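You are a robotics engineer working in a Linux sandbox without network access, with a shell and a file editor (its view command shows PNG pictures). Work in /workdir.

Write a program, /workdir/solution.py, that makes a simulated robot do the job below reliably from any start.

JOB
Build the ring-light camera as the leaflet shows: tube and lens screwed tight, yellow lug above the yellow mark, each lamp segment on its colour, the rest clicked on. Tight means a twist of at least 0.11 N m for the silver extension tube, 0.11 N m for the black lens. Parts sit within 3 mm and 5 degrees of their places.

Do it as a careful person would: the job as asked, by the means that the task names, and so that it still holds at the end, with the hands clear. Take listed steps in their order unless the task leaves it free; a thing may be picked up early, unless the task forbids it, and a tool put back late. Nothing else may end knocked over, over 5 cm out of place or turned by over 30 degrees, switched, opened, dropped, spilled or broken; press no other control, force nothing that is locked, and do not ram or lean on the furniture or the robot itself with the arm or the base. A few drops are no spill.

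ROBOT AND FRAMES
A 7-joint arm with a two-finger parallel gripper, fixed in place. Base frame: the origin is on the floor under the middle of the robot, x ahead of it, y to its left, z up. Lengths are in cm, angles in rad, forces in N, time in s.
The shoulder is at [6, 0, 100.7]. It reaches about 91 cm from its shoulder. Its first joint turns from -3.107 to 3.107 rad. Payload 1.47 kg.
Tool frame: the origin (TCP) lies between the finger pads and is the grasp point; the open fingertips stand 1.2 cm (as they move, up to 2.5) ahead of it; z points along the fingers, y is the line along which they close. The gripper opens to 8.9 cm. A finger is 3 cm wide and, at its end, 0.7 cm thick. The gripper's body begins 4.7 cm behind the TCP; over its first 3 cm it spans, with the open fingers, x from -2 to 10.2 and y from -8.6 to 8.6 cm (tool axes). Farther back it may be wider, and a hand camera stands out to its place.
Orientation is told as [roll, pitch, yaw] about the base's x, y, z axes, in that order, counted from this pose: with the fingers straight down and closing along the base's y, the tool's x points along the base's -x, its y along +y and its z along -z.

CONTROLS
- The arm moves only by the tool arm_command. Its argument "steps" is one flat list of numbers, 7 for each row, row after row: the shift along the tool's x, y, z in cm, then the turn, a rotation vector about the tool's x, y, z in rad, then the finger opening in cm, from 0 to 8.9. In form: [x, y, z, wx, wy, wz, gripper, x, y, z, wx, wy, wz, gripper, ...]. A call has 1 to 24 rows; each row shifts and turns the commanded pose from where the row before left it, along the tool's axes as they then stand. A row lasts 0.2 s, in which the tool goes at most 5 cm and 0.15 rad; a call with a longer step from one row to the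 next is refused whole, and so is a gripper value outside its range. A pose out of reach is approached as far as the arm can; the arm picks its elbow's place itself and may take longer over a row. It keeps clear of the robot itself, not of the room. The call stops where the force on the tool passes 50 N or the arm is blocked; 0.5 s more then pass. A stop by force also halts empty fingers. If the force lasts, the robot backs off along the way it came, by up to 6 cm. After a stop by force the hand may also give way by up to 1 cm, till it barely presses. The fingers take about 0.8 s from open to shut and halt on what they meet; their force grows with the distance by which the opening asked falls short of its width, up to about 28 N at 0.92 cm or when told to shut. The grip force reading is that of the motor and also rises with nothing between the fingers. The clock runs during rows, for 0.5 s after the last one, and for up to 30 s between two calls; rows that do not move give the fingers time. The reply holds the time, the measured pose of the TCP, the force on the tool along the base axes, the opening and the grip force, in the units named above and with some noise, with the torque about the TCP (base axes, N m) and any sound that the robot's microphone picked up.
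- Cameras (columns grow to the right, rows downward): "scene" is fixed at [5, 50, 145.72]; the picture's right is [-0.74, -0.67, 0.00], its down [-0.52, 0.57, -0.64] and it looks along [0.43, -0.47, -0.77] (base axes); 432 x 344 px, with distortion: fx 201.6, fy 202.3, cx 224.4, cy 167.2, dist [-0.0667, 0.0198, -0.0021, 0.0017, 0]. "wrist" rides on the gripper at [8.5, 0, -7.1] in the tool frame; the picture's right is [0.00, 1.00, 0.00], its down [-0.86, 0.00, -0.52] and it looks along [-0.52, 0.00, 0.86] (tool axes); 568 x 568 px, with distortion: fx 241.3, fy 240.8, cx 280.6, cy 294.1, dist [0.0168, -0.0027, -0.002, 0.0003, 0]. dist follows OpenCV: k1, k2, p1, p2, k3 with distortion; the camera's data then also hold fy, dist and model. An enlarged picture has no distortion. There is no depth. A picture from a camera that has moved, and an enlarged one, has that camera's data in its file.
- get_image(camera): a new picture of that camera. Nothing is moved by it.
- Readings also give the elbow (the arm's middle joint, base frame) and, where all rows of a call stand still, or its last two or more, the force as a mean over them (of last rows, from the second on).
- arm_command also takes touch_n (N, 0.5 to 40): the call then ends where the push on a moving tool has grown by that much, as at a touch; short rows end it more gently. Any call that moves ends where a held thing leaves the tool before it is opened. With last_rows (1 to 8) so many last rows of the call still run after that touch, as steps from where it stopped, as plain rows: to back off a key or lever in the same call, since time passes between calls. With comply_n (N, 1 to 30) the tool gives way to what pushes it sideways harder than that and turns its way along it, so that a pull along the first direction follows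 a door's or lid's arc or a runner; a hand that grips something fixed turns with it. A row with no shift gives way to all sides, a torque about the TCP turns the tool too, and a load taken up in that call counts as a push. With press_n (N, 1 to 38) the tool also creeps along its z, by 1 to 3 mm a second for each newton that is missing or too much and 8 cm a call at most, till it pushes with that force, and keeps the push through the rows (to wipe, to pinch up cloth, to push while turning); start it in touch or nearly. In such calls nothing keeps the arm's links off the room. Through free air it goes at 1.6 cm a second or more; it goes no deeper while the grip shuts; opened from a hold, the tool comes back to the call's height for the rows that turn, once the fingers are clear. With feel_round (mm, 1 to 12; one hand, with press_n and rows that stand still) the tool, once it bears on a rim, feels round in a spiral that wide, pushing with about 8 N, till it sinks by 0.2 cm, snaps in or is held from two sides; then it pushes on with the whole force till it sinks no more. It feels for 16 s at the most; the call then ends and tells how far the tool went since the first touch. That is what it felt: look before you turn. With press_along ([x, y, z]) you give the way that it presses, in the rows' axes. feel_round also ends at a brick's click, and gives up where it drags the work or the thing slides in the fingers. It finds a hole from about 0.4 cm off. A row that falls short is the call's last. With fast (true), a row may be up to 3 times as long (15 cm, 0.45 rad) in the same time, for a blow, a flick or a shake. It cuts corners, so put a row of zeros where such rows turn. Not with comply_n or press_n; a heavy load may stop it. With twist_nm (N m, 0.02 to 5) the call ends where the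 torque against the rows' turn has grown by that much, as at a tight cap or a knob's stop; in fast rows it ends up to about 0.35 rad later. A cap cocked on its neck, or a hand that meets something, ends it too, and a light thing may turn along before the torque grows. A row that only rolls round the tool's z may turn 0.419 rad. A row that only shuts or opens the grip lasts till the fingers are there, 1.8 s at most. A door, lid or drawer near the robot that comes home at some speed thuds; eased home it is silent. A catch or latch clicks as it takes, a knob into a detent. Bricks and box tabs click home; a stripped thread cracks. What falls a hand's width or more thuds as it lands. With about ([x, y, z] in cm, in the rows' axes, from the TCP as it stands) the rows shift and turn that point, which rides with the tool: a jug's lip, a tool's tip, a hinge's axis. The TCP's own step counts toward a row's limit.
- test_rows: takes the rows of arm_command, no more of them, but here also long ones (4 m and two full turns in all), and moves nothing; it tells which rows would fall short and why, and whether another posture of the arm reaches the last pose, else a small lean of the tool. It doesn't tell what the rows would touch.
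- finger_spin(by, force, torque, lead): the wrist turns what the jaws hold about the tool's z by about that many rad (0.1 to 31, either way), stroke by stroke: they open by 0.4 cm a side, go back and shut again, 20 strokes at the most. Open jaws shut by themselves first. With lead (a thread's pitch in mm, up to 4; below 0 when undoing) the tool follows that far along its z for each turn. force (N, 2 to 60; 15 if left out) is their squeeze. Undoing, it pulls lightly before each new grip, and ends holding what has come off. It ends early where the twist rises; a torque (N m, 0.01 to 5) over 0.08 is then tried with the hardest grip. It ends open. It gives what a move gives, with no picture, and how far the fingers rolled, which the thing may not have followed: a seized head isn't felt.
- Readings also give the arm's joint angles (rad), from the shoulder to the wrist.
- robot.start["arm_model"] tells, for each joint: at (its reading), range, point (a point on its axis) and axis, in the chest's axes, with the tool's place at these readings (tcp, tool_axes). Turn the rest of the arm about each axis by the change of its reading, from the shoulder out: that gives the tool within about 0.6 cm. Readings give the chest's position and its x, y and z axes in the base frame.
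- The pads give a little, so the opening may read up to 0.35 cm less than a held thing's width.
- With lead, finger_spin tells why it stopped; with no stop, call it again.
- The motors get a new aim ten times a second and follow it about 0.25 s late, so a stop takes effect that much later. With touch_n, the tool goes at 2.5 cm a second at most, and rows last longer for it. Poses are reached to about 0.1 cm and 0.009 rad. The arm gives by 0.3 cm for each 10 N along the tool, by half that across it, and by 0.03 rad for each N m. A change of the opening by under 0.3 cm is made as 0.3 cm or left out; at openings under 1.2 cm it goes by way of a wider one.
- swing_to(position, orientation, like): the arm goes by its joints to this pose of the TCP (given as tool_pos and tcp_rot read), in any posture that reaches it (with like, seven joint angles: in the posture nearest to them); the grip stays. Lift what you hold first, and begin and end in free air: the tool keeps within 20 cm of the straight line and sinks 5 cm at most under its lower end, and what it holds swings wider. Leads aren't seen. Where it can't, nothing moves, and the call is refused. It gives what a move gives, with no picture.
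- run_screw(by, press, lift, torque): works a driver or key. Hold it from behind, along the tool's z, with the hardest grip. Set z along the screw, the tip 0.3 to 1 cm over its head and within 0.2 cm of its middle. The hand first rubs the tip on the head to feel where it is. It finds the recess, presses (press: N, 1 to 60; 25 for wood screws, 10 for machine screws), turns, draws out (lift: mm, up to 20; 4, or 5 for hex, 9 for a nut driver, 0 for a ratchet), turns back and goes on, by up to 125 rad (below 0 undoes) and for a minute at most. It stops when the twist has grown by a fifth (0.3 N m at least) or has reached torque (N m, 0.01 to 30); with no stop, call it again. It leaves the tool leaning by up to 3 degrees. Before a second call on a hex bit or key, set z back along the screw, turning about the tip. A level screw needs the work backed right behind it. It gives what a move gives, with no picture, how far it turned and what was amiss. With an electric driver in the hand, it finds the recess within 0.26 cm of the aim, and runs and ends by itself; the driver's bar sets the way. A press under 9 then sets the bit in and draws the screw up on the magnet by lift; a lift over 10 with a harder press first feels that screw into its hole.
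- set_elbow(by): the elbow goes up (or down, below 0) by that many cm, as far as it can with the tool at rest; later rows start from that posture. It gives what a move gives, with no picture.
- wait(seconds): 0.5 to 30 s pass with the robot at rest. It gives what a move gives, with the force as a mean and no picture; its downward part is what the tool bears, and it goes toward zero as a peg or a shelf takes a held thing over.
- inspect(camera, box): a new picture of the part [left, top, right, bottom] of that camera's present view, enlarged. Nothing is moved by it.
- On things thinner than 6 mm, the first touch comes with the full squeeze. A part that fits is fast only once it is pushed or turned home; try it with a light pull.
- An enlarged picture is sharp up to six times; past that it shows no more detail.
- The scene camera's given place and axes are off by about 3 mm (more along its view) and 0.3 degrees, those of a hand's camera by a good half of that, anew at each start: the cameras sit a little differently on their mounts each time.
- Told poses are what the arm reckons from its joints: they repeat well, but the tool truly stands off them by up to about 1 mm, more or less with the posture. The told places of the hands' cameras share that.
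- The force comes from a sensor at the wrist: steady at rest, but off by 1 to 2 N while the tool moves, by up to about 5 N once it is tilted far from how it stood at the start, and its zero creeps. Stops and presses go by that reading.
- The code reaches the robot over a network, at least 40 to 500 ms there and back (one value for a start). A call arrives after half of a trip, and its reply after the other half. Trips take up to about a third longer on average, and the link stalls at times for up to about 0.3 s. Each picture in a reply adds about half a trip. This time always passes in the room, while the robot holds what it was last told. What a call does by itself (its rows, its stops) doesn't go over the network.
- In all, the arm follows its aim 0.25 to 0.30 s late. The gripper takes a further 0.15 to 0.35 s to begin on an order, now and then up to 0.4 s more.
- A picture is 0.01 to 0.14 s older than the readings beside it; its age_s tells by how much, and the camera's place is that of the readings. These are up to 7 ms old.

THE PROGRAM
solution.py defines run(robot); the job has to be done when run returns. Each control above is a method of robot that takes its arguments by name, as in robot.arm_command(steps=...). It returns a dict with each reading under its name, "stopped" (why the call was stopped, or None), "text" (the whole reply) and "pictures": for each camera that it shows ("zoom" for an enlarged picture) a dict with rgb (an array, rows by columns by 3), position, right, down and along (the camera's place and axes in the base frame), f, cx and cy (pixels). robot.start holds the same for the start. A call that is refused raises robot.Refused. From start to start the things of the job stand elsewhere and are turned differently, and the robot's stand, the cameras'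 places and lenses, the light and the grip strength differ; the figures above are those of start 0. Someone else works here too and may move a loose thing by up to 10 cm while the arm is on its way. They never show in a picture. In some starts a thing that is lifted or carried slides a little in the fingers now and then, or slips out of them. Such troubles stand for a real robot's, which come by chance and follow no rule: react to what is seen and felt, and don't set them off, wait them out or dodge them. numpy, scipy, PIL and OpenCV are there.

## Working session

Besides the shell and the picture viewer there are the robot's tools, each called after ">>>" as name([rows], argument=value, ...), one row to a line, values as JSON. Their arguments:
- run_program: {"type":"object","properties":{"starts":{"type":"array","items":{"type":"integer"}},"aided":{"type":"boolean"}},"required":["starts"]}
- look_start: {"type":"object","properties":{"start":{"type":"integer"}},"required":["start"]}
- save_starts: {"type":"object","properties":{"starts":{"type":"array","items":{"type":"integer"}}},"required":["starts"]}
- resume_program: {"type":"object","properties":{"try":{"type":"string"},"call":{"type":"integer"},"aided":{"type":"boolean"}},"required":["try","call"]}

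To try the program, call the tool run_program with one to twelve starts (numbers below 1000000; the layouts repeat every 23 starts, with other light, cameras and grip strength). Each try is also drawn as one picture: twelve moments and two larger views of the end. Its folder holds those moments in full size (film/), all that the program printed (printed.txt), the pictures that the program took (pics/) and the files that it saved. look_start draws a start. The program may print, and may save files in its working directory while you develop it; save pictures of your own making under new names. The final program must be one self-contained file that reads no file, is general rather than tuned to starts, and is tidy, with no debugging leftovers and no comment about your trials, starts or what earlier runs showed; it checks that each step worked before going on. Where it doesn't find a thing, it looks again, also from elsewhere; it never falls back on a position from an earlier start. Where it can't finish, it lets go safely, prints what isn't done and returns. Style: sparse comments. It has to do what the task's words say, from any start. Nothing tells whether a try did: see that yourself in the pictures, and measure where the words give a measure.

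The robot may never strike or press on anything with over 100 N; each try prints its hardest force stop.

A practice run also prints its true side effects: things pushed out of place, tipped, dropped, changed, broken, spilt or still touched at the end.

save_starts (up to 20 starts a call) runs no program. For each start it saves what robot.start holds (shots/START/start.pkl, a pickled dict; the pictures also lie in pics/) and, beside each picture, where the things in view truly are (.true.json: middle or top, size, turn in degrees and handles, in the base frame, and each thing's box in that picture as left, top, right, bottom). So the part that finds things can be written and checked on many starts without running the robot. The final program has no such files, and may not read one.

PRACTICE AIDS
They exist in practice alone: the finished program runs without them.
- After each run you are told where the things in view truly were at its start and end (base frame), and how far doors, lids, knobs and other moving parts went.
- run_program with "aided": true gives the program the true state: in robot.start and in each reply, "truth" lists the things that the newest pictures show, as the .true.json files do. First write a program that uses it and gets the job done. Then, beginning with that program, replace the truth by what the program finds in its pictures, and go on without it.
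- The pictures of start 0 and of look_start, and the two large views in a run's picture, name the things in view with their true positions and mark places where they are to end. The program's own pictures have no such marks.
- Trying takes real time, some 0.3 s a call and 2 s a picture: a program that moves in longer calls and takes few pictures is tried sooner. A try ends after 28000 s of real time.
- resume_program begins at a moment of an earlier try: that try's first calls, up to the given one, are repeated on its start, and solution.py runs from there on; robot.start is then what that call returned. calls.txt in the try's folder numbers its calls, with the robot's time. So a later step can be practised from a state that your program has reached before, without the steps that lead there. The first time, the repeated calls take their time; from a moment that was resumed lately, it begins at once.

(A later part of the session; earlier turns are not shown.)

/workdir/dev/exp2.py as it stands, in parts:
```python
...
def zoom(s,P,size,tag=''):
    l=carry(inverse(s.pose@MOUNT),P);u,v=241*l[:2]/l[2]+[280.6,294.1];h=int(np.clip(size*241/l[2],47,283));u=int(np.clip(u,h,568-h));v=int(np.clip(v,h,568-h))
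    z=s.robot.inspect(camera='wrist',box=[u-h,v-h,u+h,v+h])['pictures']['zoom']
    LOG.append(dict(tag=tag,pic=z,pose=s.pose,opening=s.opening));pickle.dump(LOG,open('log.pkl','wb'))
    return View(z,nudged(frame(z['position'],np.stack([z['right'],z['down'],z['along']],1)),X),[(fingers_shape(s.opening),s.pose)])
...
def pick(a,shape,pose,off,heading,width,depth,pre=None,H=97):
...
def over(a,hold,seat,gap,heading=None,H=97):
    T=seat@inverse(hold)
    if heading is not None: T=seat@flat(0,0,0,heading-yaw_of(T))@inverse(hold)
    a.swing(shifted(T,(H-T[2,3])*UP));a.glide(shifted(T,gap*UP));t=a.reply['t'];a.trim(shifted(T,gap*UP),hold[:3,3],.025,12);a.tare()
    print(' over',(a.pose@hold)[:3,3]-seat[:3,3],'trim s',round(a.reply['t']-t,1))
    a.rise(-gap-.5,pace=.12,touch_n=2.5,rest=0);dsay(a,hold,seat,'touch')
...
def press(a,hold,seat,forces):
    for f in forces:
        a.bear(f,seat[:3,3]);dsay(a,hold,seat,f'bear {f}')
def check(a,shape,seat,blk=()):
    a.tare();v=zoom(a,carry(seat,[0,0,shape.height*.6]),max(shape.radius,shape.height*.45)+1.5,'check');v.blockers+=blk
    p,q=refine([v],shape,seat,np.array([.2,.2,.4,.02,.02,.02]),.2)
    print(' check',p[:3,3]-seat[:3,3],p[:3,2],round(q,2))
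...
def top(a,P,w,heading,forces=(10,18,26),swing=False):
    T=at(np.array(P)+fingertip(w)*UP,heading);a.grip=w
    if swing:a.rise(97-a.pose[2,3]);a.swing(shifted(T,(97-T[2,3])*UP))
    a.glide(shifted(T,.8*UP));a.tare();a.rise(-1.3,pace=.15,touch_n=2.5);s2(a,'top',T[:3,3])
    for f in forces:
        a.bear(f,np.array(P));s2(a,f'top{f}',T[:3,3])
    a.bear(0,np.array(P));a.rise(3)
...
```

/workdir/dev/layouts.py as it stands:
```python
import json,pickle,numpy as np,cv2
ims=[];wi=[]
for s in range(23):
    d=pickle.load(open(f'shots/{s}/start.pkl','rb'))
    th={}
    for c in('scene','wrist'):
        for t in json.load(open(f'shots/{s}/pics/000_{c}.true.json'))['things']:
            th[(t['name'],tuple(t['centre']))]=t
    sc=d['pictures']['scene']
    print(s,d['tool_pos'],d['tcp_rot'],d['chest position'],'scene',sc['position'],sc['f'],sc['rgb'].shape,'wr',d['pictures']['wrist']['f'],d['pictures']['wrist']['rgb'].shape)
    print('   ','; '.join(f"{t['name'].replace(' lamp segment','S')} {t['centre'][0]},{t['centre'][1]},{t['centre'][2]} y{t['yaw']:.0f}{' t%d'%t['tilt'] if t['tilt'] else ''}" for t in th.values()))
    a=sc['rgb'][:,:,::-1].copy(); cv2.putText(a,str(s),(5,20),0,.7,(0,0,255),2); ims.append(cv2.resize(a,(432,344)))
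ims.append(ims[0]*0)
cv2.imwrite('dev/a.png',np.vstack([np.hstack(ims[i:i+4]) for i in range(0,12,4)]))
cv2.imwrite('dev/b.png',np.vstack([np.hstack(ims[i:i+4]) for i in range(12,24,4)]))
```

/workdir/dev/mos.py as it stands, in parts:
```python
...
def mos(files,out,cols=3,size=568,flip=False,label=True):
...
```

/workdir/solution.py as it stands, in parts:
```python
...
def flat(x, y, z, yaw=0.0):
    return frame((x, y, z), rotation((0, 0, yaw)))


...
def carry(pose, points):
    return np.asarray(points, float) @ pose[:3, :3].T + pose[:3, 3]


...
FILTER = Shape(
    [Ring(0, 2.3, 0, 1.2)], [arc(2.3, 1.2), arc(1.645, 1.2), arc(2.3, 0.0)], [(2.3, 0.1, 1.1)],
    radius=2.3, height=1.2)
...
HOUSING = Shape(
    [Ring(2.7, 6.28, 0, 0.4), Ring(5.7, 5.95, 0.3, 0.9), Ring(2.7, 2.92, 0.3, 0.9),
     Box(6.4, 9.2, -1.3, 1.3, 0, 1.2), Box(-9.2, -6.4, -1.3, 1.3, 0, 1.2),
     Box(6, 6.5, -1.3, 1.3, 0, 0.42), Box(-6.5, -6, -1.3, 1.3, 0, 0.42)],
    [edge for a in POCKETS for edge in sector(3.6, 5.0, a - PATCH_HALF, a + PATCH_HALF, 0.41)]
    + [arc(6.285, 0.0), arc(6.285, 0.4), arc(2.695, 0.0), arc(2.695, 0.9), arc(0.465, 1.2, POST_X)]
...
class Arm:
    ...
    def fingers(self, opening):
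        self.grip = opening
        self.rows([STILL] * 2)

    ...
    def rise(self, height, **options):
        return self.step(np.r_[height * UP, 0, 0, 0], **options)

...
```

```bash
cd /workdir && cat dev/exp2.py dev/e4.py dev/common.py dev/mos.py; python3 dev/layouts.py
```

```text
import pickle
X=np.array([0.023,0.024,0.144,.0014,.0058,-.0034])
MOUNT=frame((8.5,0,-7.07),np.array([[0,1,0],[-0.856,0,-0.517],[-0.517,0,0.856]]).T)
LOG=[];D=np.radians
B=flat(52.62,.667,74,np.radians(-89.21))
np.set_printoptions(precision=3,suppress=True)
def say(s,tag):
    r=s.reply
    skip=('t:','tool_pos','tcp_rot','force:','wrist_torque','opening','gripper_force','joint','elbow','chest','mean force')
    print(tag,r['tool_pos'],r['tcp_rot'],'W',s.load.round(1).tolist(),'op',r['opening'],*[l[:22] if l.startswith('stopped in row') else l for l in r['text'].split('\n') if not l.startswith(skip)])
def fingers_shape(w):
    t=fingertip(w)
    return Shape([Box(-1.55,1.55,w/2-.03,w/2+.8,t-6,t+.03),Box(-1.55,1.55,-w/2-.8,-w/2+.03,t-6,t+.03)])
def zoom(s,P,size,tag=''):
    l=carry(inverse(s.pose@MOUNT),P);u,v=241*l[:2]/l[2]+[280.6,294.1];h=int(np.clip(size*241/l[2],47,283));u=int(np.clip(u,h,568-h));v=int(np.clip(v,h,568-h))
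    z=s.robot.inspect(camera='wrist',box=[u-h,v-h,u+h,v+h])['pictures']['zoom']
    LOG.append(dict(tag=tag,pic=z,pose=s.pose,opening=s.opening));pickle.dump(LOG,open('log.pkl','wb'))
    return View(z,nudged(frame(z['position'],np.stack([z['right'],z['down'],z['along']],1)),X),[(fingers_shape(s.opening),s.pose)])
def at(p,h,lean=0): return frame(p,tool_axes(h,lean))
def pick(a,shape,pose,off,heading,width,depth,pre=None,H=97):
    p=carry(pose,[*off,depth+fingertip(width)]);T=at(p,heading)
    a.rise(max(H,a.pose[2,3])-a.pose[2,3]);a.swing(shifted(T,(H-T[2,3])*UP));a.grip=pre or width+1.6
    a.glide(shifted(T,2*UP));a.glide(T,pace=.7);a.trim(T)
    a.fingers(0);say(a,'shut');hold=inverse(a.pose)@pose;a.rise(H-a.pose[2,3]);a.tare()
    v=zoom(a,carry(a.pose@hold,[0,0,shape.height*.6]),max(shape.radius,shape.height*.45)+1,'held')
    p,q=refine([v],shape,a.pose@hold,np.array([.2,.2,.2,.02,.02,.02]),.2)
    d=inverse(a.pose@hold)@p;print(' in hand',d[:3,3],rotvec(d[:3,:3]),round(q,2))
    return inverse(a.pose)@p
def over(a,hold,seat,gap,heading=None,H=97):
    T=seat@inverse(hold)
    if heading is not None: T=seat@flat(0,0,0,heading-yaw_of(T))@inverse(hold)
    a.swing(shifted(T,(H-T[2,3])*UP));a.glide(shifted(T,gap*UP));t=a.reply['t'];a.trim(shifted(T,gap*UP),hold[:3,3],.025,12);a.tare()
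    print(' over',(a.pose@hold)[:3,3]-seat[:3,3],'trim s',round(a.reply['t']-t,1))
    a.rise(-gap-.5,pace=.12,touch_n=2.5,rest=0);dsay(a,hold,seat,'touch')
def dsay(a,hold,seat,tag): say(a,f'{tag} {((a.pose@hold)[:3,3]-seat[:3,3]).round(2)}')
def press(a,hold,seat,forces):
    for f in forces:
        a.bear(f,seat[:3,3]);dsay(a,hold,seat,f'bear {f}')
def check(a,shape,seat,blk=()):
    a.tare();v=zoom(a,carry(seat,[0,0,shape.height*.6]),max(shape.radius,shape.height*.45)+1.5,'check');v.blockers+=blk
    p,q=refine([v],shape,seat,np.array([.2,.2,.4,.02,.02,.02]),.2)
    print(' check',p[:3,3]-seat[:3,3],p[:3,2],round(q,2))
S_CAM=B@flat(0,0,1.8);S_TUBE=B@flat(0,0,5.8);S_LENS=B@flat(0,0,7.8);S_FIL=B@flat(0,0,11.8)
def s2(a,tag,ref=(0,0,0)): print(tag,(a.pose[:3,3]-ref).round(2).tolist(),a.load.round(0).astype(int).tolist(),a.reply.get('heard',''),(a.reply['stopped'] or '')[:17])
def dsay(a,hold,seat,tag): s2(a,tag,a.pose[:3,3]-((a.pose@hold)[:3,3]-seat[:3,3]))
def top(a,P,w,heading,forces=(10,18,26),swing=False):
    T=at(np.array(P)+fingertip(w)*UP,heading);a.grip=w
    if swing:a.rise(97-a.pose[2,3]);a.swing(shifted(T,(97-T[2,3])*UP))
    a.glide(shifted(T,.8*UP));a.tare();a.rise(-1.3,pace=.15,touch_n=2.5);s2(a,'top',T[:3,3])
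    for f in forces:
        a.bear(f,np.array(P));s2(a,f'top{f}',T[:3,3])
    a.bear(0,np.array(P));a.rise(3)
def turn(a,P,angle,per,lead=0.,**kw):
    n=max(1,int(np.ceil(abs(angle)/per)));T=a.pose
    d=inverse(T)@frame(P)@flat(0,0,-lead*angle/n/2/PI,-angle/n)@frame(-P)@T
    a.rows([np.r_[d[:3,3],rotvec(d[:3,:3])]]*n+[STILL]*2,**kw)
def screw(a,P,w):
    tot=0;z=a.pose[2,3];ref=np.r_[P[:2],z];az=np.arctan2(P[1],P[0]-6)
    for k in range(6):
        y0=a.angles[6]
        while a.angles[6]<2.2:
            turn(a,P,min(2.6,2.5-a.angles[6]),.2,.1,twist_nm=.07);s2(a,'turn',ref)
            if a.reply['stopped']:break
        tot+=a.angles[6]-y0
        if a.reply['stopped']:break
        a.fingers(w+1);T=at([*P[:2],z-tot/2/PI*.1],az+2.6);turn(a,P,-2.6-a.angles[6],.4);T=at(T[:3,3],yaw_of(a.pose));a.trim(T,within=.04,tries=6);a.tare();a.fingers(w+.1);a.fingers(w-.4);s2(a,'shut',ref)
    print('total',tot);a.fingers(0);s2(a,'hard',ref)
    for i in range(12):
        turn(a,P,.036,.1);s2(a,'fine',ref)
        if a.load[5]>22:break
    a.bear(0,P);a.fingers(w+1.5);s2(a,'open',ref)
def run(robot):
    a=Arm(robot);a.fingers(4.6);a.rise(4)
    top(a,carry(S_TUBE,[0,0,2.4]),2.0,yaw_of(a.pose))
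    hold=pick(a,LENS,flat(35.988,13.133,74),(0,0),D(100),3.9,1.8)
    a.fingers(3.5);over(a,hold,S_LENS,.8,D(150));press(a,hold,S_LENS,(3,))
    screw(a,S_LENS[:3,3],3.9);a.rise(5);check(a,LENS,S_LENS)
    hold=pick(a,FILTER,flat(35.153,44.305,74),(0,0),D(0),4.6,.15)
    over(a,hold,S_FIL,1.2,D(-90));press(a,hold,S_FIL,(4,8,12,16,20,0))
    a.fingers(6);a.rise(3);check(a,FILTER,S_FIL)
    for y,s in((15.404,1),(20.404,-1)):
        S=B@flat(s*7.8,0,1.8)
        hold=pick(a,PILLAR,flat(52.66,y,74.7),(0,0),D(90*s),1.6,8,H=103)
        over(a,hold,S,1.4,D(-90),103);zoom(a,S[:3,3]+2*UP,2);press(a,hold,S,(4,8,12,16,20,0))
        a.fingers(4);a.rise(6);check(a,PILLAR,S,[(BASE,B)])
import glob,sys,pickle,json,os
sys.path.insert(0,'/workdir/dev')
for f in sorted(glob.glob('/workdir/src/*.py')): exec(compile(open(f).read(),f,'exec'))
from mos import mos
np.set_printoptions(precision=3,suppress=True,linewidth=200)
def told(pic):
    A=np.stack([pic['right'],pic['down'],pic['along']],1);u,_,v=np.linalg.svd(A)
    return frame(pic['position'],u@v)
def draw(view,items,k=1.5,gamma=.7):
    im=(255*(view.rgb[:,:,::-1]/255)**gamma).astype(np.uint8)
    im=cv2.resize(im,None,fx=k,fy=k,interpolation=cv2.INTER_CUBIC)
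    for shape,pose in items:
        rows=view.edges_of(shape,pose)
        if not len(rows): continue
        uv,n=view.trace(rows,pose); d,_=view.nearest_edges(uv,n,1.5)
        for p,e in zip(uv,d): cv2.circle(im,tuple(int(x) for x in np.round(((p+.5)*k-.5)*8)),9,(0,255,255) if abs(e)<1.5 else (255,0,255),-1,cv2.LINE_AA,3)
    return im
import sys,cv2,numpy as np,os
def mos(files,out,cols=3,size=568,flip=False,label=True):
    ims=[]
    for f in files:
        a=cv2.imread(f) if isinstance(f,str) else f
        if flip: a=a[::-1,::-1]
        k=size/max(a.shape[:2]); a=cv2.resize(a,None,fx=k,fy=k,interpolation=cv2.INTER_AREA if k<1 else cv2.INTER_CUBIC)
        b=np.zeros((size,size,3),np.uint8); b[:a.shape[0],:a.shape[1]]=a[:size,:size]
        if isinstance(f,str) and label: cv2.putText(b,os.path.basename(f)[:-4],(4,16),0,.5,(0,255,255),1)
        ims.append(b)
    while len(ims)%cols: ims.append(ims[0]*0)
    cv2.imwrite(out,np.vstack([np.hstack(ims[i:i+cols]) for i in range(0,len(ims),cols)]))
if __name__=='__main__':
    mos(sys.argv[5:],sys.argv[1],int(sys.argv[2]),int(sys.argv[3]),sys.argv[4]=='1')
0 [45.65, -15.51, 101.69] [0.0, 0.0, 0.0] [0.01, 0.01, 100.71] scene [  5.    50.   145.72] 201.6 (344, 432, 3) wr 241.3 (568, 568, 3)
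    camera base 56.8,19.3,75.4 y-35; ring housing 80.1,7.4,74.6 y-48; whiteS 46.9,10.8,74.5 y-107; blueS 63.9,-4.2,74.5 y-7; redS 80.0,-11.5,74.5 y-140; greenS 73.9,-2.3,74.5 y41; blue camera 29.5,33.2,76.2 y69; silver extension tube 24.4,50.7,75.2 y24; black lens 37.8,29.9,76.3 y2; brass-rimmed filter 31.6,25.7,74.6 y-41; pillar 43.9,37.6,80.9 y-45; pillar 47.4,34.0,80.9 y-45; white diffuser ring 52.4,52.9,74.8 y88
1 [17.28, 37.02, 102.29] [0.0, 0.0, 0.0] [0.0, 0.01, 100.71] scene [ 40.    65.   129.72] 208.9 (344, 432, 3) wr 241.3 (568, 568, 3)
    camera base 26.2,32.1,75.4 y-148; ring housing 83.7,7.0,74.6 y163; whiteS 52.9,-5.4,74.5 y147; blueS 46.1,17.9,74.5 y-134; redS 43.2,9.3,74.5 y-137; greenS 62.7,0.7,74.5 y56; blue camera 56.5,20.8,76.2 y-88; silver extension tube 50.0,11.2,75.2 y97; black lens 17.2,42.2,76.3 y-41; brass-rimmed filter 37.1,17.1,74.6 y-154; pillar 43.9,37.6,80.9 y-45; pillar 47.4,34.0,80.9 y-45; white diffuser ring 34.9,55.3,74.8 y-49
2 [36.06, 13.84, 108.99] [-0.001, 0.0, -0.002] [-0.01, -0.01, 100.7] scene [  5.    50.   145.72] 188.7 (344, 432, 3) wr 241.3 (568, 568, 3)
    camera base 57.1,35.8,75.4 y38; ring housing 80.8,14.5,74.6 y-43; whiteS 44.7,23.0,74.5 y37; blueS 58.8,12.2,74.5 y71; redS 70.0,30.8,74.5 y175; greenS 69.3,3.0,74.5 y153; blue camera 20.8,52.8,76.2 y78; silver extension tube 39.0,37.7,75.2 y1; black lens 27.0,74.1,76.3 y23; brass-rimmed filter 54.6,53.5,74.6 y111; pillar 43.9,51.7,80.9 y-45; pillar 47.4,48.2,80.9 y-45; white diffuser ring 34.0,59.9,74.8 y-24
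3 [45.25, 28.35, 101.43] [0.0, 0.0, 0.0] [-0.0, 0.01, 100.71] scene [ 22.   -65.   129.73] 221.8 (344, 432, 3) wr 241.3 (568, 568, 3)
    camera base 52.3,4.2,75.4 y-83; ring housing 50.7,-15.4,74.6 y174; whiteS 43.9,-28.2,74.5 y-93; blueS 52.3,-36.7,74.5 y59; redS 65.1,5.6,74.5 y160; greenS 37.6,5.2,74.5 y127; blue camera 47.7,26.7,76.2 y-109; silver extension tube 37.1,15.5,75.2 y-114; black lens 41.2,24.3,76.3 y170; brass-rimmed filter 46.2,45.4,74.6 y-59; pillar 57.6,25.5,80.9 y-90; pillar 57.6,20.5,80.9 y-90; white diffuser ring 59.6,45.2,74.8 y124
4 [0.24, 41.47, 105.71] [0.004, -0.002, 0.002] [-0.01, -0.01, 100.7] scene [ 22.    65.   145.73] 219.4 (344, 432, 3) wr 241.3 (568, 568, 3)
    camera base 56.3,30.0,75.4 y128; ring housing 79.6,12.0,74.6 y76; whiteS 71.2,-4.1,74.5 y-7; blueS 46.0,23.1,74.5 y67; redS 60.9,3.6,74.5 y-113; greenS 48.1,11.6,74.5 y112; blue camera 37.3,32.4,76.2 y24; silver extension tube 26.2,32.2,75.2 y9; black lens 39.2,20.2,76.3 y141; brass-rimmed filter 19.0,67.3,74.6 y157; pillar 40.4,48.2,80.9 y-45; pillar 43.9,44.6,80.9 y-45; white diffuser ring 9.5,57.5,74.8 y-42
5 [44.61, 12.44, 101.42] [0.002, -0.002, 0.002] [0.01, 0.02, 100.68] scene [  5.   -65.   129.72] 198.3 (344, 432, 3) wr 241.3 (568, 568, 3)
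    camera base 56.5,19.5,75.4 y-54; ring housing 78.9,8.9,74.6 y-53; whiteS 62.1,-8.3,74.5 y43; blueS 66.9,2.1,74.5 y166; redS 53.9,1.5,74.5 y-88; greenS 74.1,-5.2,74.5 y15; blue camera 45.9,13.2,76.2 y42; silver extension tube 38.7,28.1,75.2 y-115; black lens 37.4,20.9,76.3 y-35; brass-rimmed filter 56.7,37.6,74.6 y-10; pillar 43.9,37.6,80.9 y-45; pillar 47.4,34.0,80.9 y-45; white diffuser ring 35.9,47.8,74.8 y-36
6 [45.59, 8.02, 98.51] [0.0, 0.0, -0.002] [-0.01, 0.02, 100.71] scene [ 22.    50.   129.72] 187.3 (344, 432, 3) wr 241.3 (568, 568, 3)
    camera base 59.6,27.7,75.4 y-97; ring housing 88.3,14.5,74.6 y-158; whiteS 65.6,-3.8,74.5 y-53; blueS 48.6,14.3,74.5 y-20; redS 82.5,-6.2,74.5 y-93; greenS 66.4,10.1,74.5 y-123; blue camera 33.2,44.6,76.2 y122; silver extension tube 33.7,71.4,75.2 y5; black lens 30.1,30.2,76.3 y-70; brass-rimmed filter 24.2,53.2,74.6 y-141; pillar 43.9,44.6,80.9 y-45; pillar 47.4,41.1,80.9 y-45; white diffuser ring 36.9,57.3,74.8 y134
7 [11.93, 40.16, 103.23] [-0.002, 0.0, 0.0] [-0.01, -0.0, 100.7] scene [  5.    65.   129.67] 191.5 (344, 432, 3) wr 241.3 (568, 568, 3)
    camera base 70.5,33.4,75.4 y-46; ring housing 85.5,14.9,74.6 y-47; whiteS 53.2,26.7,74.5 y84; blueS 71.9,12.1,74.5 y73; redS 76.7,-2.0,74.5 y-57; greenS 63.3,8.5,74.5 y93; blue camera 58.7,19.6,76.2 y-177; silver extension tube 37.3,31.6,75.2 y-93; black lens 29.6,43.2,76.3 y149; brass-rimmed filter 28.5,62.3,74.6 y-35; pillar 54.5,48.2,80.9 y-45; pillar 58.0,44.6,80.9 y-45; white diffuser ring 47.1,39.0,74.8 y-42
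8 [39.6, -15.2, 105.67] [0.002, 0.0, 0.002] [0.0, 0.02, 100.71] scene [  5.    50.   129.73] 181.5 (344, 432, 3) wr 241.3 (568, 568, 3)
    camera base 59.0,21.1,75.4 y-42; ring housing 87.9,4.4,74.6 y113; whiteS 85.0,-12.4,74.5 y-156; blueS 55.4,3.8,74.5 y46; redS 63.9,-4.9,74.5 y137; greenS 71.2,-8.9,74.5 y-77; blue camera 49.2,14.3,76.2 y-108; silver extension tube 41.7,31.9,75.2 y-2; black lens 26.0,38.0,76.3 y128; brass-rimmed filter 37.6,23.7,74.6 y22; pillar 43.9,37.6,80.9 y-45; pillar 47.4,34.0,80.9 y-45; white diffuser ring 35.0,47.2,74.8 y5
9 [45.9, 17.29, 98.98] [0.0, 0.0, 0.0] [-0.02, 0.0, 100.67] scene [ 22.    65.   129.72] 195.1 (344, 432, 3) wr 241.3 (568, 568, 3)
    camera base 56.2,19.9,75.4 y140; ring housing 77.9,10.1,74.6 y-55; whiteS 40.4,30.5,74.5 y145; blueS 65.5,-0.1,74.5 y15; redS 59.3,36.8,74.5 y178; greenS 47.6,9.0,74.5 y-126; blue camera 21.7,45.4,76.2 y113; silver extension tube 31.2,35.8,75.2 y-108; black lens 31.0,26.6,76.3 y133; brass-rimmed filter 34.9,41.2,74.6 y56; pillar 43.9,44.6,80.9 y-45; pillar 47.4,41.1,80.9 y-45; white diffuser ring 57.8,62.2,74.8 y172
10 [44.07, -16.54, 98.23] [0.0, -0.002, -0.002] [0.01, -0.01, 100.7] scene [ 22.    50.   145.73] 201.0 (344, 432, 3) wr 241.3 (568, 568, 3)
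    camera base 60.8,20.4,75.4 y-45; ring housing 82.3,3.2,74.6 y-38; whiteS 56.4,4.7,74.5 y49; blueS 69.3,-5.2,74.5 y95; redS 83.9,-14.5,74.5 y-148; greenS 71.7,-19.9,74.5 y21; blue camera 49.2,8.0,76.2 y42; silver extension tube 41.4,41.3,75.2 y110; black lens 52.2,38.9,76.3 y176; brass-rimmed filter 43.8,14.8,74.6 y-119; pillar 47.4,34.0,80.9 y-45; pillar 51.0,30.5,80.9 y-45; white diffuser ring 29.5,51.4,74.8 y-106
11 [39.51, 35.91, 104.42] [0.0, 0.002, 0.0] [0.01, -0.01, 100.71] scene [  5.    50.   129.73] 205.3 (344, 432, 3) wr 241.3 (568, 568, 3)
    camera base 71.3,26.1,75.4 y72; ring housing 88.5,13.5,74.6 y-44; whiteS 62.6,9.2,74.5 y33; blueS 68.7,-0.5,74.5 y76; redS 85.6,-2.4,74.5 y171; greenS 75.7,6.1,74.5 y106; blue camera 64.9,42.0,76.2 y-162; silver extension tube 45.6,43.9,75.2 y133; black lens 56.0,18.9,76.3 y-61; brass-rimmed filter 22.1,44.5,74.6 y-93; pillar 54.5,41.1,80.9 y-45; pillar 58.0,37.6,80.9 y-45; white diffuser ring 37.7,53.8,74.8 y147
12 [41.49, 20.54, 101.7] [0.0, 0.0, 0.0] [-0.0, -0.01, 100.7] scene [  5.    50.   129.73] 191.8 (344, 432, 3) wr 241.3 (568, 568, 3)
    camera base 67.2,30.1,75.4 y131; ring housing 81.5,7.5,74.6 y-51; whiteS 66.4,16.5,74.5 y44; blueS 49.5,24.6,74.5 y51; redS 77.1,-7.1,74.5 y-160; greenS 66.8,-3.9,74.5 y-79; blue camera 43.5,14.8,76.2 y-67; silver extension tube 43.0,48.7,75.2 y137; black lens 61.3,10.9,76.3 y-80; brass-rimmed filter 25.1,49.8,74.6 y-84; pillar 47.4,41.1,80.9 y-45; pillar 51.0,37.6,80.9 y-45; white diffuser ring 28.8,32.9,74.8 y137
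13 [16.82, 38.75, 104.21] [0.0, 0.002, -0.002] [-0.01, 0.0, 100.71] scene [ 40.   -50.   129.73] 200.6 (344, 432, 3) wr 241.3 (568, 568, 3)
    camera base 63.5,34.4,75.4 y-138; ring housing 85.3,17.3,74.6 y-42; whiteS 42.6,22.9,74.5 y47; blueS 53.5,43.1,74.5 y-107; redS 76.5,-0.5,74.5 y-85; greenS 43.8,37.3,74.5 y87; blue camera 57.3,15.4,76.2 y37; silver extension tube 33.2,49.1,75.2 y-159; black lens 33.1,33.2,76.3 y-143; brass-rimmed filter 36.6,43.4,74.6 y123; pillar 43.9,51.7,80.9 y-45; pillar 47.4,48.2,80.9 y-45; white diffuser ring 29.6,63.8,74.8 y-12
14 [45.9, 5.98, 98.29] [0.0, -0.001, -0.002] [0.03, -0.01, 100.71] scene [ 22.    65.   145.73] 180.5 (344, 432, 3) wr 241.3 (568, 568, 3)
    camera base 51.3,31.9,75.4 y134; ring housing 71.1,17.4,74.6 y-72; whiteS 36.8,16.7,74.5 y63; blueS 54.4,-2.4,74.5 y-78; redS 44.5,5.3,74.5 y57; greenS 67.4,-10.6,74.5 y-48; blue camera 41.7,56.8,76.2 y32; silver extension tube 43.9,23.2,75.2 y-10; black lens 13.1,46.5,76.3 y27; brass-rimmed filter 23.8,34.6,74.6 y105; pillar 36.8,44.6,80.9 y-45; pillar 40.4,41.1,80.9 y-45; white diffuser ring 23.8,52.4,74.8 y142
15 [34.37, 38.09, 100.35] [0.0, 0.0, 0.0] [-0.01, 0.0, 100.7] scene [ 22.   -50.   145.72] 182.7 (344, 432, 3) wr 241.3 (568, 568, 3)
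    camera base 40.5,22.9,75.4 y40; ring housing 72.1,15.5,74.6 y-78; whiteS 60.4,26.7,74.5 y170; blueS 27.8,40.5,74.5 y-107; redS 52.4,-0.4,74.5 y-68; greenS 74.3,-6.7,74.5 y124; blue camera 41.0,53.9,76.2 y-20; silver extension tube 55.2,43.5,75.2 y28; black lens 18.2,36.3,76.3 y-134; brass-rimmed filter 18.2,48.1,74.6 y178; pillar 36.8,44.6,80.9 y-45; pillar 40.4,41.1,80.9 y-45; white diffuser ring 27.3,62.1,74.8 y-63; leaflet 70.0,51.5,87.3 y-46
16 [19.15, 32.41, 106.99] [0.0, 0.0, -0.002] [0.0, -0.0, 100.7] scene [ 40.    65.   129.73] 171.1 (344, 432, 3) wr 241.3 (568, 568, 3)
    camera base 58.4,13.8,75.4 y150; ring housing 82.9,3.3,74.6 y-52; whiteS 45.7,9.9,74.5 y44; blueS 74.4,17.3,74.5 y-98; redS 81.5,-14.8,74.5 y54; greenS 66.1,-12.9,74.5 y-128; blue camera 19.6,30.7,76.2 y159; silver extension tube 27.7,40.7,75.2 y121; black lens 59.8,35.9,76.3 y-136; brass-rimmed filter 14.6,39.2,74.6 y120; pillar 47.4,34.0,80.9 y-45; pillar 51.0,30.5,80.9 y-45; white diffuser ring 34.4,50.6,74.8 y-63
17 [44.48, 8.39, 101.66] [0.002, 0.0, 0.002] [-0.0, 0.0, 100.7] scene [ 40.    65.   145.73] 217.0 (344, 432, 3) wr 241.3 (568, 568, 3)
    camera base 67.4,29.1,75.4 y129; ring housing 85.9,10.8,74.6 y-31; whiteS 84.1,-10.3,74.5 y-138; blueS 63.8,-6.6,74.5 y-175; redS 53.8,19.4,74.5 y-45; greenS 68.6,3.7,74.5 y119; blue camera 52.7,26.7,76.2 y-74; silver extension tube 35.8,19.7,75.2 y-163; black lens 40.7,27.9,76.3 y-13; brass-rimmed filter 45.4,12.0,74.6 y-89; pillar 47.4,41.1,80.9 y-45; pillar 51.0,37.6,80.9 y-45; white diffuser ring 33.0,47.6,74.8 y-168
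18 [37.28, -12.09, 106.92] [0.002, 0.0, 0.0] [0.01, 0.01, 100.71] scene [  5.    50.   129.73] 193.4 (344, 432, 3) wr 241.3 (568, 568, 3)
    camera base 71.1,18.9,75.4 y-34; ring housing 88.2,-3.6,74.6 y-67; whiteS 65.5,-7.1,74.5 y33; blueS 52.9,17.2,74.5 y131; redS 79.1,-15.9,74.5 y-155; greenS 63.5,7.9,74.5 y83; blue camera 63.1,39.5,76.2 y-152; silver extension tube 61.9,49.3,75.2 y143; black lens 42.2,40.5,76.3 y-130; brass-rimmed filter 32.8,48.8,74.6 y106; pillar 51.0,37.6,80.9 y-45; pillar 54.5,34.0,80.9 y-45; white diffuser ring 40.5,26.5,74.8 y-127
19 [35.8, -36.72, 98.52] [0.0, 0.0, 0.0] [0.0, -0.0, 100.7] scene [ 40.    50.   129.72] 211.5 (344, 432, 3) wr 241.3 (568, 568, 3)
    camera base 70.2,-15.0,75.4 y-99; ring housing 71.3,-40.6,74.6 y-87; whiteS 59.2,-34.4,74.5 y172; blueS 50.7,-21.4,74.5 y90; redS 48.0,-34.3,74.5 y-132; greenS 58.8,-44.6,74.5 y87; blue camera 47.8,-3.9,76.2 y-56; silver extension tube 56.9,-1.2,75.2 y-58; black lens 68.7,29.9,76.3 y96; brass-rimmed filter 62.6,20.3,74.6 y76; pillar 67.6,5.5,80.9 y-90; pillar 67.6,0.5,80.9 y-90; white diffuser ring 87.9,10.2,74.8 y-162
20 [13.99, 38.65, 101.32] [0.0, -0.002, 0.001] [-0.01, 0.01, 100.7] scene [ 40.    65.   145.72] 238.6 (344, 432, 3) wr 241.3 (568, 568, 3)
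    camera base 58.7,22.5,75.4 y-139; ring housing 91.0,1.3,74.6 y-151; whiteS 73.8,8.8,74.5 y-175; blueS 74.9,18.3,74.5 y48; redS 59.2,-6.5,74.5 y121; greenS 71.4,-10.6,74.5 y-57; blue camera 58.6,5.8,76.2 y-13; silver extension tube 38.9,26.8,75.2 y117; black lens 31.6,29.8,76.3 y76; brass-rimmed filter 47.7,47.2,74.6 y80; pillar 47.4,34.0,80.9 y-45; pillar 51.0,30.5,80.9 y-45; white diffuser ring 27.2,41.3,74.8 y135
21 [41.96, 13.23, 101.92] [0.0, 0.0, -0.002] [0.0, 0.01, 100.7] scene [  5.    65.   129.72] 234.7 (344, 432, 3) wr 241.3 (568, 568, 3)
    camera base 52.6,0.7,75.4 y-89; ring housing 54.8,-27.1,74.6 y-84; whiteS 30.9,-1.8,74.5 y97; blueS 49.4,-43.3,74.5 y-5; redS 37.5,-16.2,74.5 y53; greenS 41.4,-34.2,74.5 y-145; blue camera 62.2,18.7,76.2 y-77; silver extension tube 39.4,0.2,75.2 y121; black lens 35.9,13.2,76.3 y105; brass-rimmed filter 35.1,44.4,74.6 y172; pillar 52.6,20.5,80.9 y-90; pillar 52.6,15.5,80.9 y-90; white diffuser ring 56.7,35.1,74.8 y-128; leaflet 77.9,-5.6,87.3 y-94
22 [40.61, 34.63, 104.45] [-0.002, 0.002, 0.002] [0.01, 0.01, 100.7] scene [  5.    65.   129.72] 213.5 (344, 432, 3) wr 241.3 (568, 568, 3)
    camera base 63.9,39.6,75.4 y-46; ring housing 89.4,16.7,74.6 y-137; whiteS 57.5,4.2,74.5 y-130; blueS 51.9,34.0,74.5 y22; redS 75.3,1.5,74.5 y135; greenS 68.4,16.4,74.5 y55; blue camera 54.9,53.9,76.2 y-69; silver extension tube 58.8,29.5,75.2 y-19; black lens 41.0,41.8,76.3 y-4; brass-rimmed filter 31.8,38.1,74.6 y131; pillar 43.9,51.7,80.9 y-45; pillar 47.4,48.2,80.9 y-45; white diffuser ring 32.4,61.7,74.8 y-105
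```

```bash
cd /workdir && ls runs runs/014_start21 runs/006_start21/pics | head -120; ls pics start0/pics
```

```text
runs:
002_start1
004_start21
005_start21
006_start21
007_start21
008_start21
009_start21
010_start21
011_start21
012_start21
013_start21
014_start21

runs/006_start21/pics:
000_scene.json
000_scene.png
000_wrist.json
000_wrist.png
039_zoom.json
039_zoom.png
043_zoom.json
043_zoom.png
047_zoom.json
047_zoom.png
050_zoom.json
050_zoom.png
058_zoom.json
058_zoom.png
062_zoom.json
062_zoom.png
066_zoom.json
066_zoom.png
069_zoom.json
069_zoom.png
075_zoom.json
075_zoom.png
079_zoom.json
079_zoom.png
083_zoom.json
083_zoom.png
086_zoom.json
086_zoom.png
092_zoom.json
092_zoom.png
096_zoom.json
096_zoom.png
100_zoom.json
100_zoom.png
103_zoom.json
103_zoom.png
109_zoom.json
109_zoom.png
113_zoom.json
113_zoom.png
116_zoom.json
116_zoom.png
120_zoom.json
120_zoom.png
125_zoom.json
125_zoom.png
129_zoom.json
129_zoom.png
133_zoom.json
133_zoom.png
136_zoom.json
136_zoom.png
142_zoom.json
142_zoom.png
146_zoom.json
146_zoom.png
149_zoom.json
149_zoom.png
153_zoom.json
153_zoom.png
158_zoom.json
158_zoom.png
162_zoom.json
162_zoom.png
165_zoom.json
165_zoom.png
169_zoom.json
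169_zoom.png
177_zoom.json
177_zoom.png
184_zoom.json
184_zoom.png
192_zoom.json
192_zoom.png
199_zoom.json
199_zoom.png
204_zoom.json
204_zoom.png
208_zoom.json
208_zoom.png
211_zoom.json
211_zoom.png
214_zoom.json
214_zoom.png

runs/014_start21:
calls.txt
film
film.png
log.pkl
pics
printed.txt
solution.py
pics:

start0/pics:
000_scene.json
000_scene.png
000_wrist.json
000_wrist.png
```

View /workdir/start0/pics/000_scene.png

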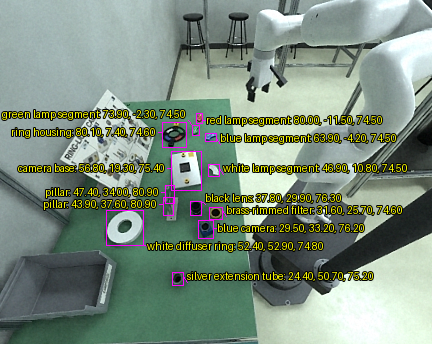

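```bash
cd /workdir && P=runs/006_start21/pics; python3 dev/mos.py /tmp/m.png 3 520 0 $P/039_zoom.png $P/058_zoom.png $P/075_zoom.png $P/125_zoom.png $P/142_zoom.png $P/177_zoom.png; tail -40 runs/014_start21/printed.txt
```

```text
fine [-0.06, 0.02, -0.26] [0, 0, 0, 1, -4, 14]  
fine [-0.06, 0.02, -0.26] [0, 0, 0, -1, -1, 13]  
fine [-0.06, 0.02, -0.27] [0, 0, 0, 4, 2, 17]  
fine [-0.06, 0.02, -0.27] [0, 0, 0, 3, -3, 16]  
fine [-0.07, 0.02, -0.27] [0, 0, 0, -4, 2, 17]  
open [-0.06, 0.02, -0.27] [0, 0, 0, 0, 6, 1]  
 check [-0.01  -0.014  0.013] [-0.002  0.001  1.   ] 0.71
shut [35.17, 44.28, 76.56] [0.004, -0.002, 3.142] W [-0.2, -0.4, 1.5, -5.0, 0.0, 0.0] op 4.56
 in hand [-0.025 -0.066 -0.002] [-0.001  0.001  0.   ] 0.96
 over [-0.004 -0.04   1.158] trim s 4.5
touch [0.02, -0.01, 0.38] [-1, 0, 1, 4, -2, 0]  stopped in row 9:
bear 4 [-0.08, -0.05, 0.19] [0, 0, 0, -1, -7, 0]  
bear 8 [-0.14, 0.02, 0.07] [1, 0, 5, 6, -12, 0]  
bear 12 [-0.12, 0.02, 0.05] [-1, 0, 11, 1, -2, 0]  
bear 16 [-0.14, 0.03, 0.04] [1, -1, 15, 3, -5, 0]  
bear 20 [-0.13, 0.02, -0.06] [1, 0, 18, 0, -9, 0]  
bear 0 [-0.12, 0.0, -0.03] [0, 0, 3, 3, -2, 0]  
 check [-0.043  0.008  0.064] [-0.     0.003  1.   ] 0.99
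shut [52.69, 15.44, 85.21] [0.0, 0.004, -1.572] W [-0.1, 0.4, 0.1, -6.0, 1.0, -1.0] op 1.6
 in hand [-0.005 -0.052  0.013] [-0.008  0.005 -0.   ] 0.88
 over [0.014 0.005 1.443] trim s 3.6
touch [0.0, 0.03, 0.91] [0, 0, 0, 5, 0, 0]  stopped in row 7:
bear 4 [-0.05, 0.02, 0.61] [0, 1, 1, 13, -15, 1]  
bear 8 [-0.1, 0.05, 0.29] [2, -1, 1, -15, -24, 1]  
bear 12 [-0.11, 0.07, 0.03] [2, -1, 7, -2, -17, 1]  
bear 16 [-0.01, 0.13, -0.06] [2, 1, 13, -1, -1, 3] snap 
bear 20 [-0.03, 0.13, -0.06] [0, 0, 18, -2, -9, 2]  
bear 0 [-0.03, 0.13, -0.06] [2, 0, 2, -3, -7, 1]  
 check [-0.037 -0.048 -0.116] [0.    0.002 1.   ] 0.91
shut [52.66, 20.39, 85.28] [-0.003, -0.001, 1.574] W [-0.1, 0.1, 0.2, -1.0, 4.0, -2.0] op 1.6
 in hand [ 0.045  0.085 -0.059] [0.005 0.001 0.   ] 0.67
 over [-0.018  0.031  1.371] trim s 3.7
touch [0.02, 0.01, -0.05] [0, 0, 1, -5, 7, -1]  stopped in row 14
bear 4 [-0.01, 0.02, -0.05] [1, 0, 4, 6, -4, 0]  
bear 8 [-0.01, 0.0, -0.06] [0, 1, 7, 7, -1, -1]  
bear 12 [0.03, 0.03, -0.07] [-1, -1, 12, -6, 10, -1]  
bear 16 [0.02, 0.02, -0.07] [1, 1, 14, 2, -5, -1]  
bear 20 [-0.02, 0.05, -0.15] [0, 1, 19, -11, 8, -1] snap 
bear 0 [-0.02, 0.06, -0.15] [2, 1, 3, 3, -16, -1]  
 check [ 0.016 -0.034 -0.187] [0.001 0.007 1.   ] 0.84
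```

View /tmp/m.png

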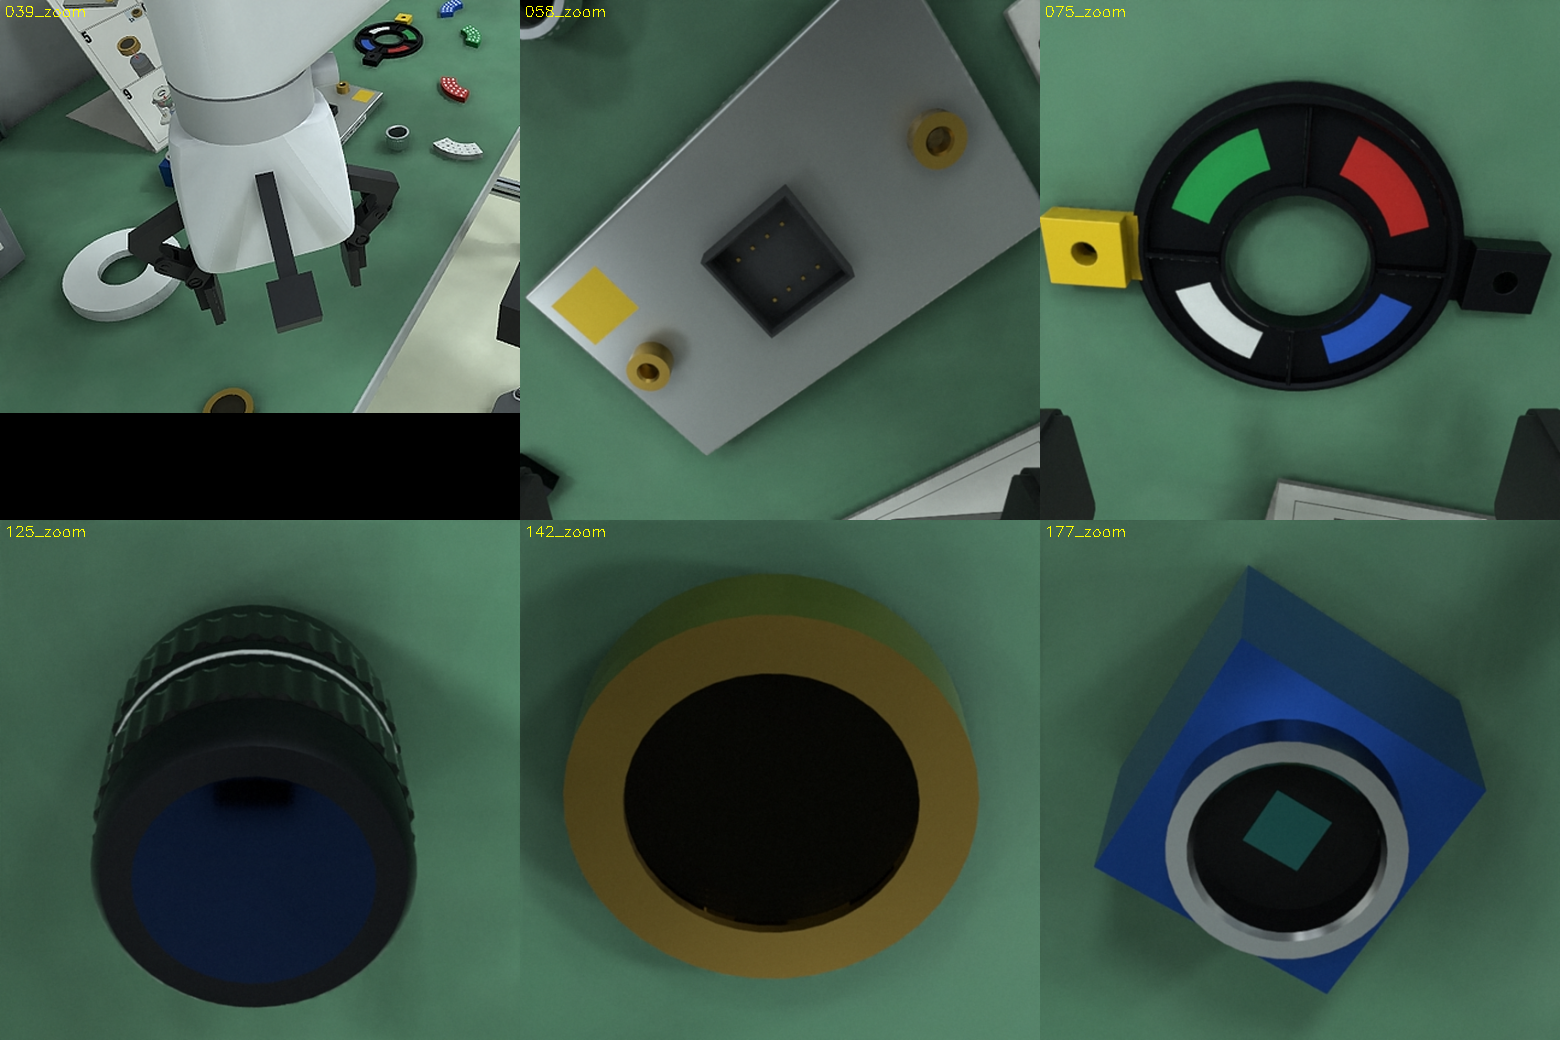

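```bash
cd /workdir && cat > dev/e5.py <<'EOF'
B=flat(52.55,.68,74,np.radians(-89.4));S_H=B@flat(0,0,12.6)
def run(robot):
    a=Arm(robot);a.rise(3)
    top(a,carry(B,[0,0,13.05]),3.3,D(-90),(10,16,22,28,33))
    check(a,FILTER,B@flat(0,0,11.8))
    H=flat(54.86,-27.137,74,D(-83.9))
    hold=pick(a,HOUSING,H,(0,-4.26),D(-83.9),4.03,.12)
    over(a,hold,S_H,2.0);zoom(a,S_H[:3,3],9);press(a,hold,S_H,(3,0))
    a.fingers(5.2);a.rise(4);check(a,HOUSING,S_H)
    top(a,carry(S_H,[0,0,.4]),7.0,D(0),(8,14,20,26,32))
    check(a,HOUSING,S_H)
    print(a.sounds)
EOF
cat src/[a-e]_*.py dev/exp2.py dev/e5.py > solution.py
```

```text
(no output)
```

>>> resume_program(try="runs/014_start21", call=288)

```text
start 21: the program ran to its end; ended at 528 s after 53 calls; force stops 0; side effects: none; picture: runs/015_start21/film.png
truly, at the start (base frame, cm): camera base middle [52.6, 0.7, 75.4], turned -89.0 degrees; ring housing middle [54.8, -27.1, 74.6], turned -84.0 degrees; white lamp segment middle [30.9, -1.8, 74.5], turned 97.0 degrees; blue lamp segment middle [49.4, -43.3, 74.5], turned -5.0 degrees; red lamp segment middle [37.5, -16.2, 74.5], turned 53.0 degrees; green lamp segment middle [41.4, -34.2, 74.5], turned -145.0 degrees; blue camera middle [62.2, 18.7, 76.2], turned -77.0 degrees; silver extension tube middle [39.4, 0.2, 75.2], turned 121.0 degrees; black lens middle [35.9, 13.2, 76.3], turned 105.0 degrees; brass-rimmed filter middle [35.1, 44.4, 74.6], turned 172.0 degrees; pillar middle [52.6, 20.5, 80.9], turned -90.0 degrees; pillar middle [52.6, 15.5, 80.9], turned -90.0 degrees; white diffuser ring middle [56.7, 35.1, 74.8], turned -128.0 degrees; leaflet middle [77.9, -5.6, 87.3], turned -94.0 degrees
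truly, at the end (base frame, cm): camera base middle [52.6, 0.7, 75.4], turned -89.0 degrees; ring housing middle [52.5, 0.8, 87.2], turned -90.0 degrees; white lamp segment middle [30.9, -1.8, 74.5], turned 97.0 degrees; blue lamp segment middle [49.4, -43.3, 74.5], turned -5.0 degrees; red lamp segment middle [37.5, -16.2, 74.5], turned 53.0 degrees; green lamp segment middle [41.4, -34.2, 74.5], turned -145.0 degrees; blue camera middle [52.6, 0.7, 78.0], turned -90.0 degrees; silver extension tube middle [52.6, 0.7, 81.0], turned 114.0 degrees; black lens middle [52.6, 0.7, 84.1], turned -41.0 degrees; brass-rimmed filter middle [52.6, 0.7, 86.4], turned 81.0 degrees; pillar middle [52.5, 8.5, 81.9], turned -90.0 degrees; pillar middle [52.6, -7.1, 81.9], turned 90.0 degrees; white diffuser ring middle [56.7, 35.1, 74.8], turned -128.0 degrees; leaflet middle [77.9, -5.6, 87.3], turned -94.0 degrees
top [0.1, 0.01, 0.08] [0, 0, 1, 2, 6, -1]  stopped in row 8:
top10 [0.07, -0.01, 0.06] [0, 0, 9, -6, 0, -1]  
top16 [0.1, -0.01, 0.04] [-1, 1, 15, 0, 3, -1]  
top22 [0.04, 0.02, -0.06] [1, 0, 19, 3, -10, 0] snap 
top28 [0.01, 0.02, -0.08] [0, 0, 26, 3, -6, 0]  
top33 [0.0, 0.02, -0.09] [-1, 0, 31, 6, 1, 1]  
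 check [ 0.063 -0.011 -0.061] [0.    0.003 1.   ] 0.98
shut [50.64, -27.63, 76.54] [0.0, -0.004, 1.677] W [0.0, 0.1, 0.4, 12.0, 6.0, 2.0] op 4.0
 in hand [0.1   0.07  0.014] [ 0.002  0.004 -0.013] 0.84
 over [ 0.002 -0.003  2.041] trim s 7.0
touch [0.05, -0.01, 0.27] [0, 0, 2, 4, -10, -1]  stopped in row 17
bear 3 [0.05, -0.01, 0.27] [0, 0, 2, 6, -7, 0]  
bear 0 [0.05, -0.0, 0.33] [0, 0, 0, 3, -8, -1]  
 check [ 0.038  0.049 -0.069] [-0.001 -0.003  1.   ] 0.89
top [0.05, 0.0, 0.63] [0, 0, 1, -8, 2, 1]  stopped in row 3:
top8 [0.01, 0.04, 0.6] [0, 0, 6, -3, 0, -1]  
top14 [0.01, 0.05, 0.52] [0, 0, 13, -2, 1, -2]  
top20 [0.0, 0.09, 0.5] [0, 1, 19, -4, 0, -1]  
top26 [0.02, 0.09, 0.48] [0, 1, 23, -9, 1, 1]  
top32 [0.02, 0.06, 0.43] [0, 0, 31, -9, 0, 2]  
 check [ 0.025  0.015 -0.02 ] [0.002 0.003 1.   ] 0.9
['snap']
```

```bash
cd /workdir && ls runs/015_start21/pics | tail -14; tail -3 runs/015_start21/calls.txt; python3 - <<'EOF'
import sys,pickle
sys.path.insert(0,'dev')
from mos import mos
L=pickle.load(open('runs/015_start21/log.pkl','rb'))
import numpy as np
mos([(255*(l['pic']['rgb'][:,:,::-1]/255)**.7).astype(np.uint8) for l in L],'/tmp/m.png',3,540)
EOF
```

```text
339_zoom.json
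339_zoom.png
353_zoom.json
353_zoom.png
363_zoom.json
363_zoom.png
376_zoom.json
376_zoom.png
382_zoom.json
382_zoom.png
395_zoom.json
395_zoom.png
339 527.1 s arm_command
340 528.3 s arm_command
341 528.4 s inspect
```

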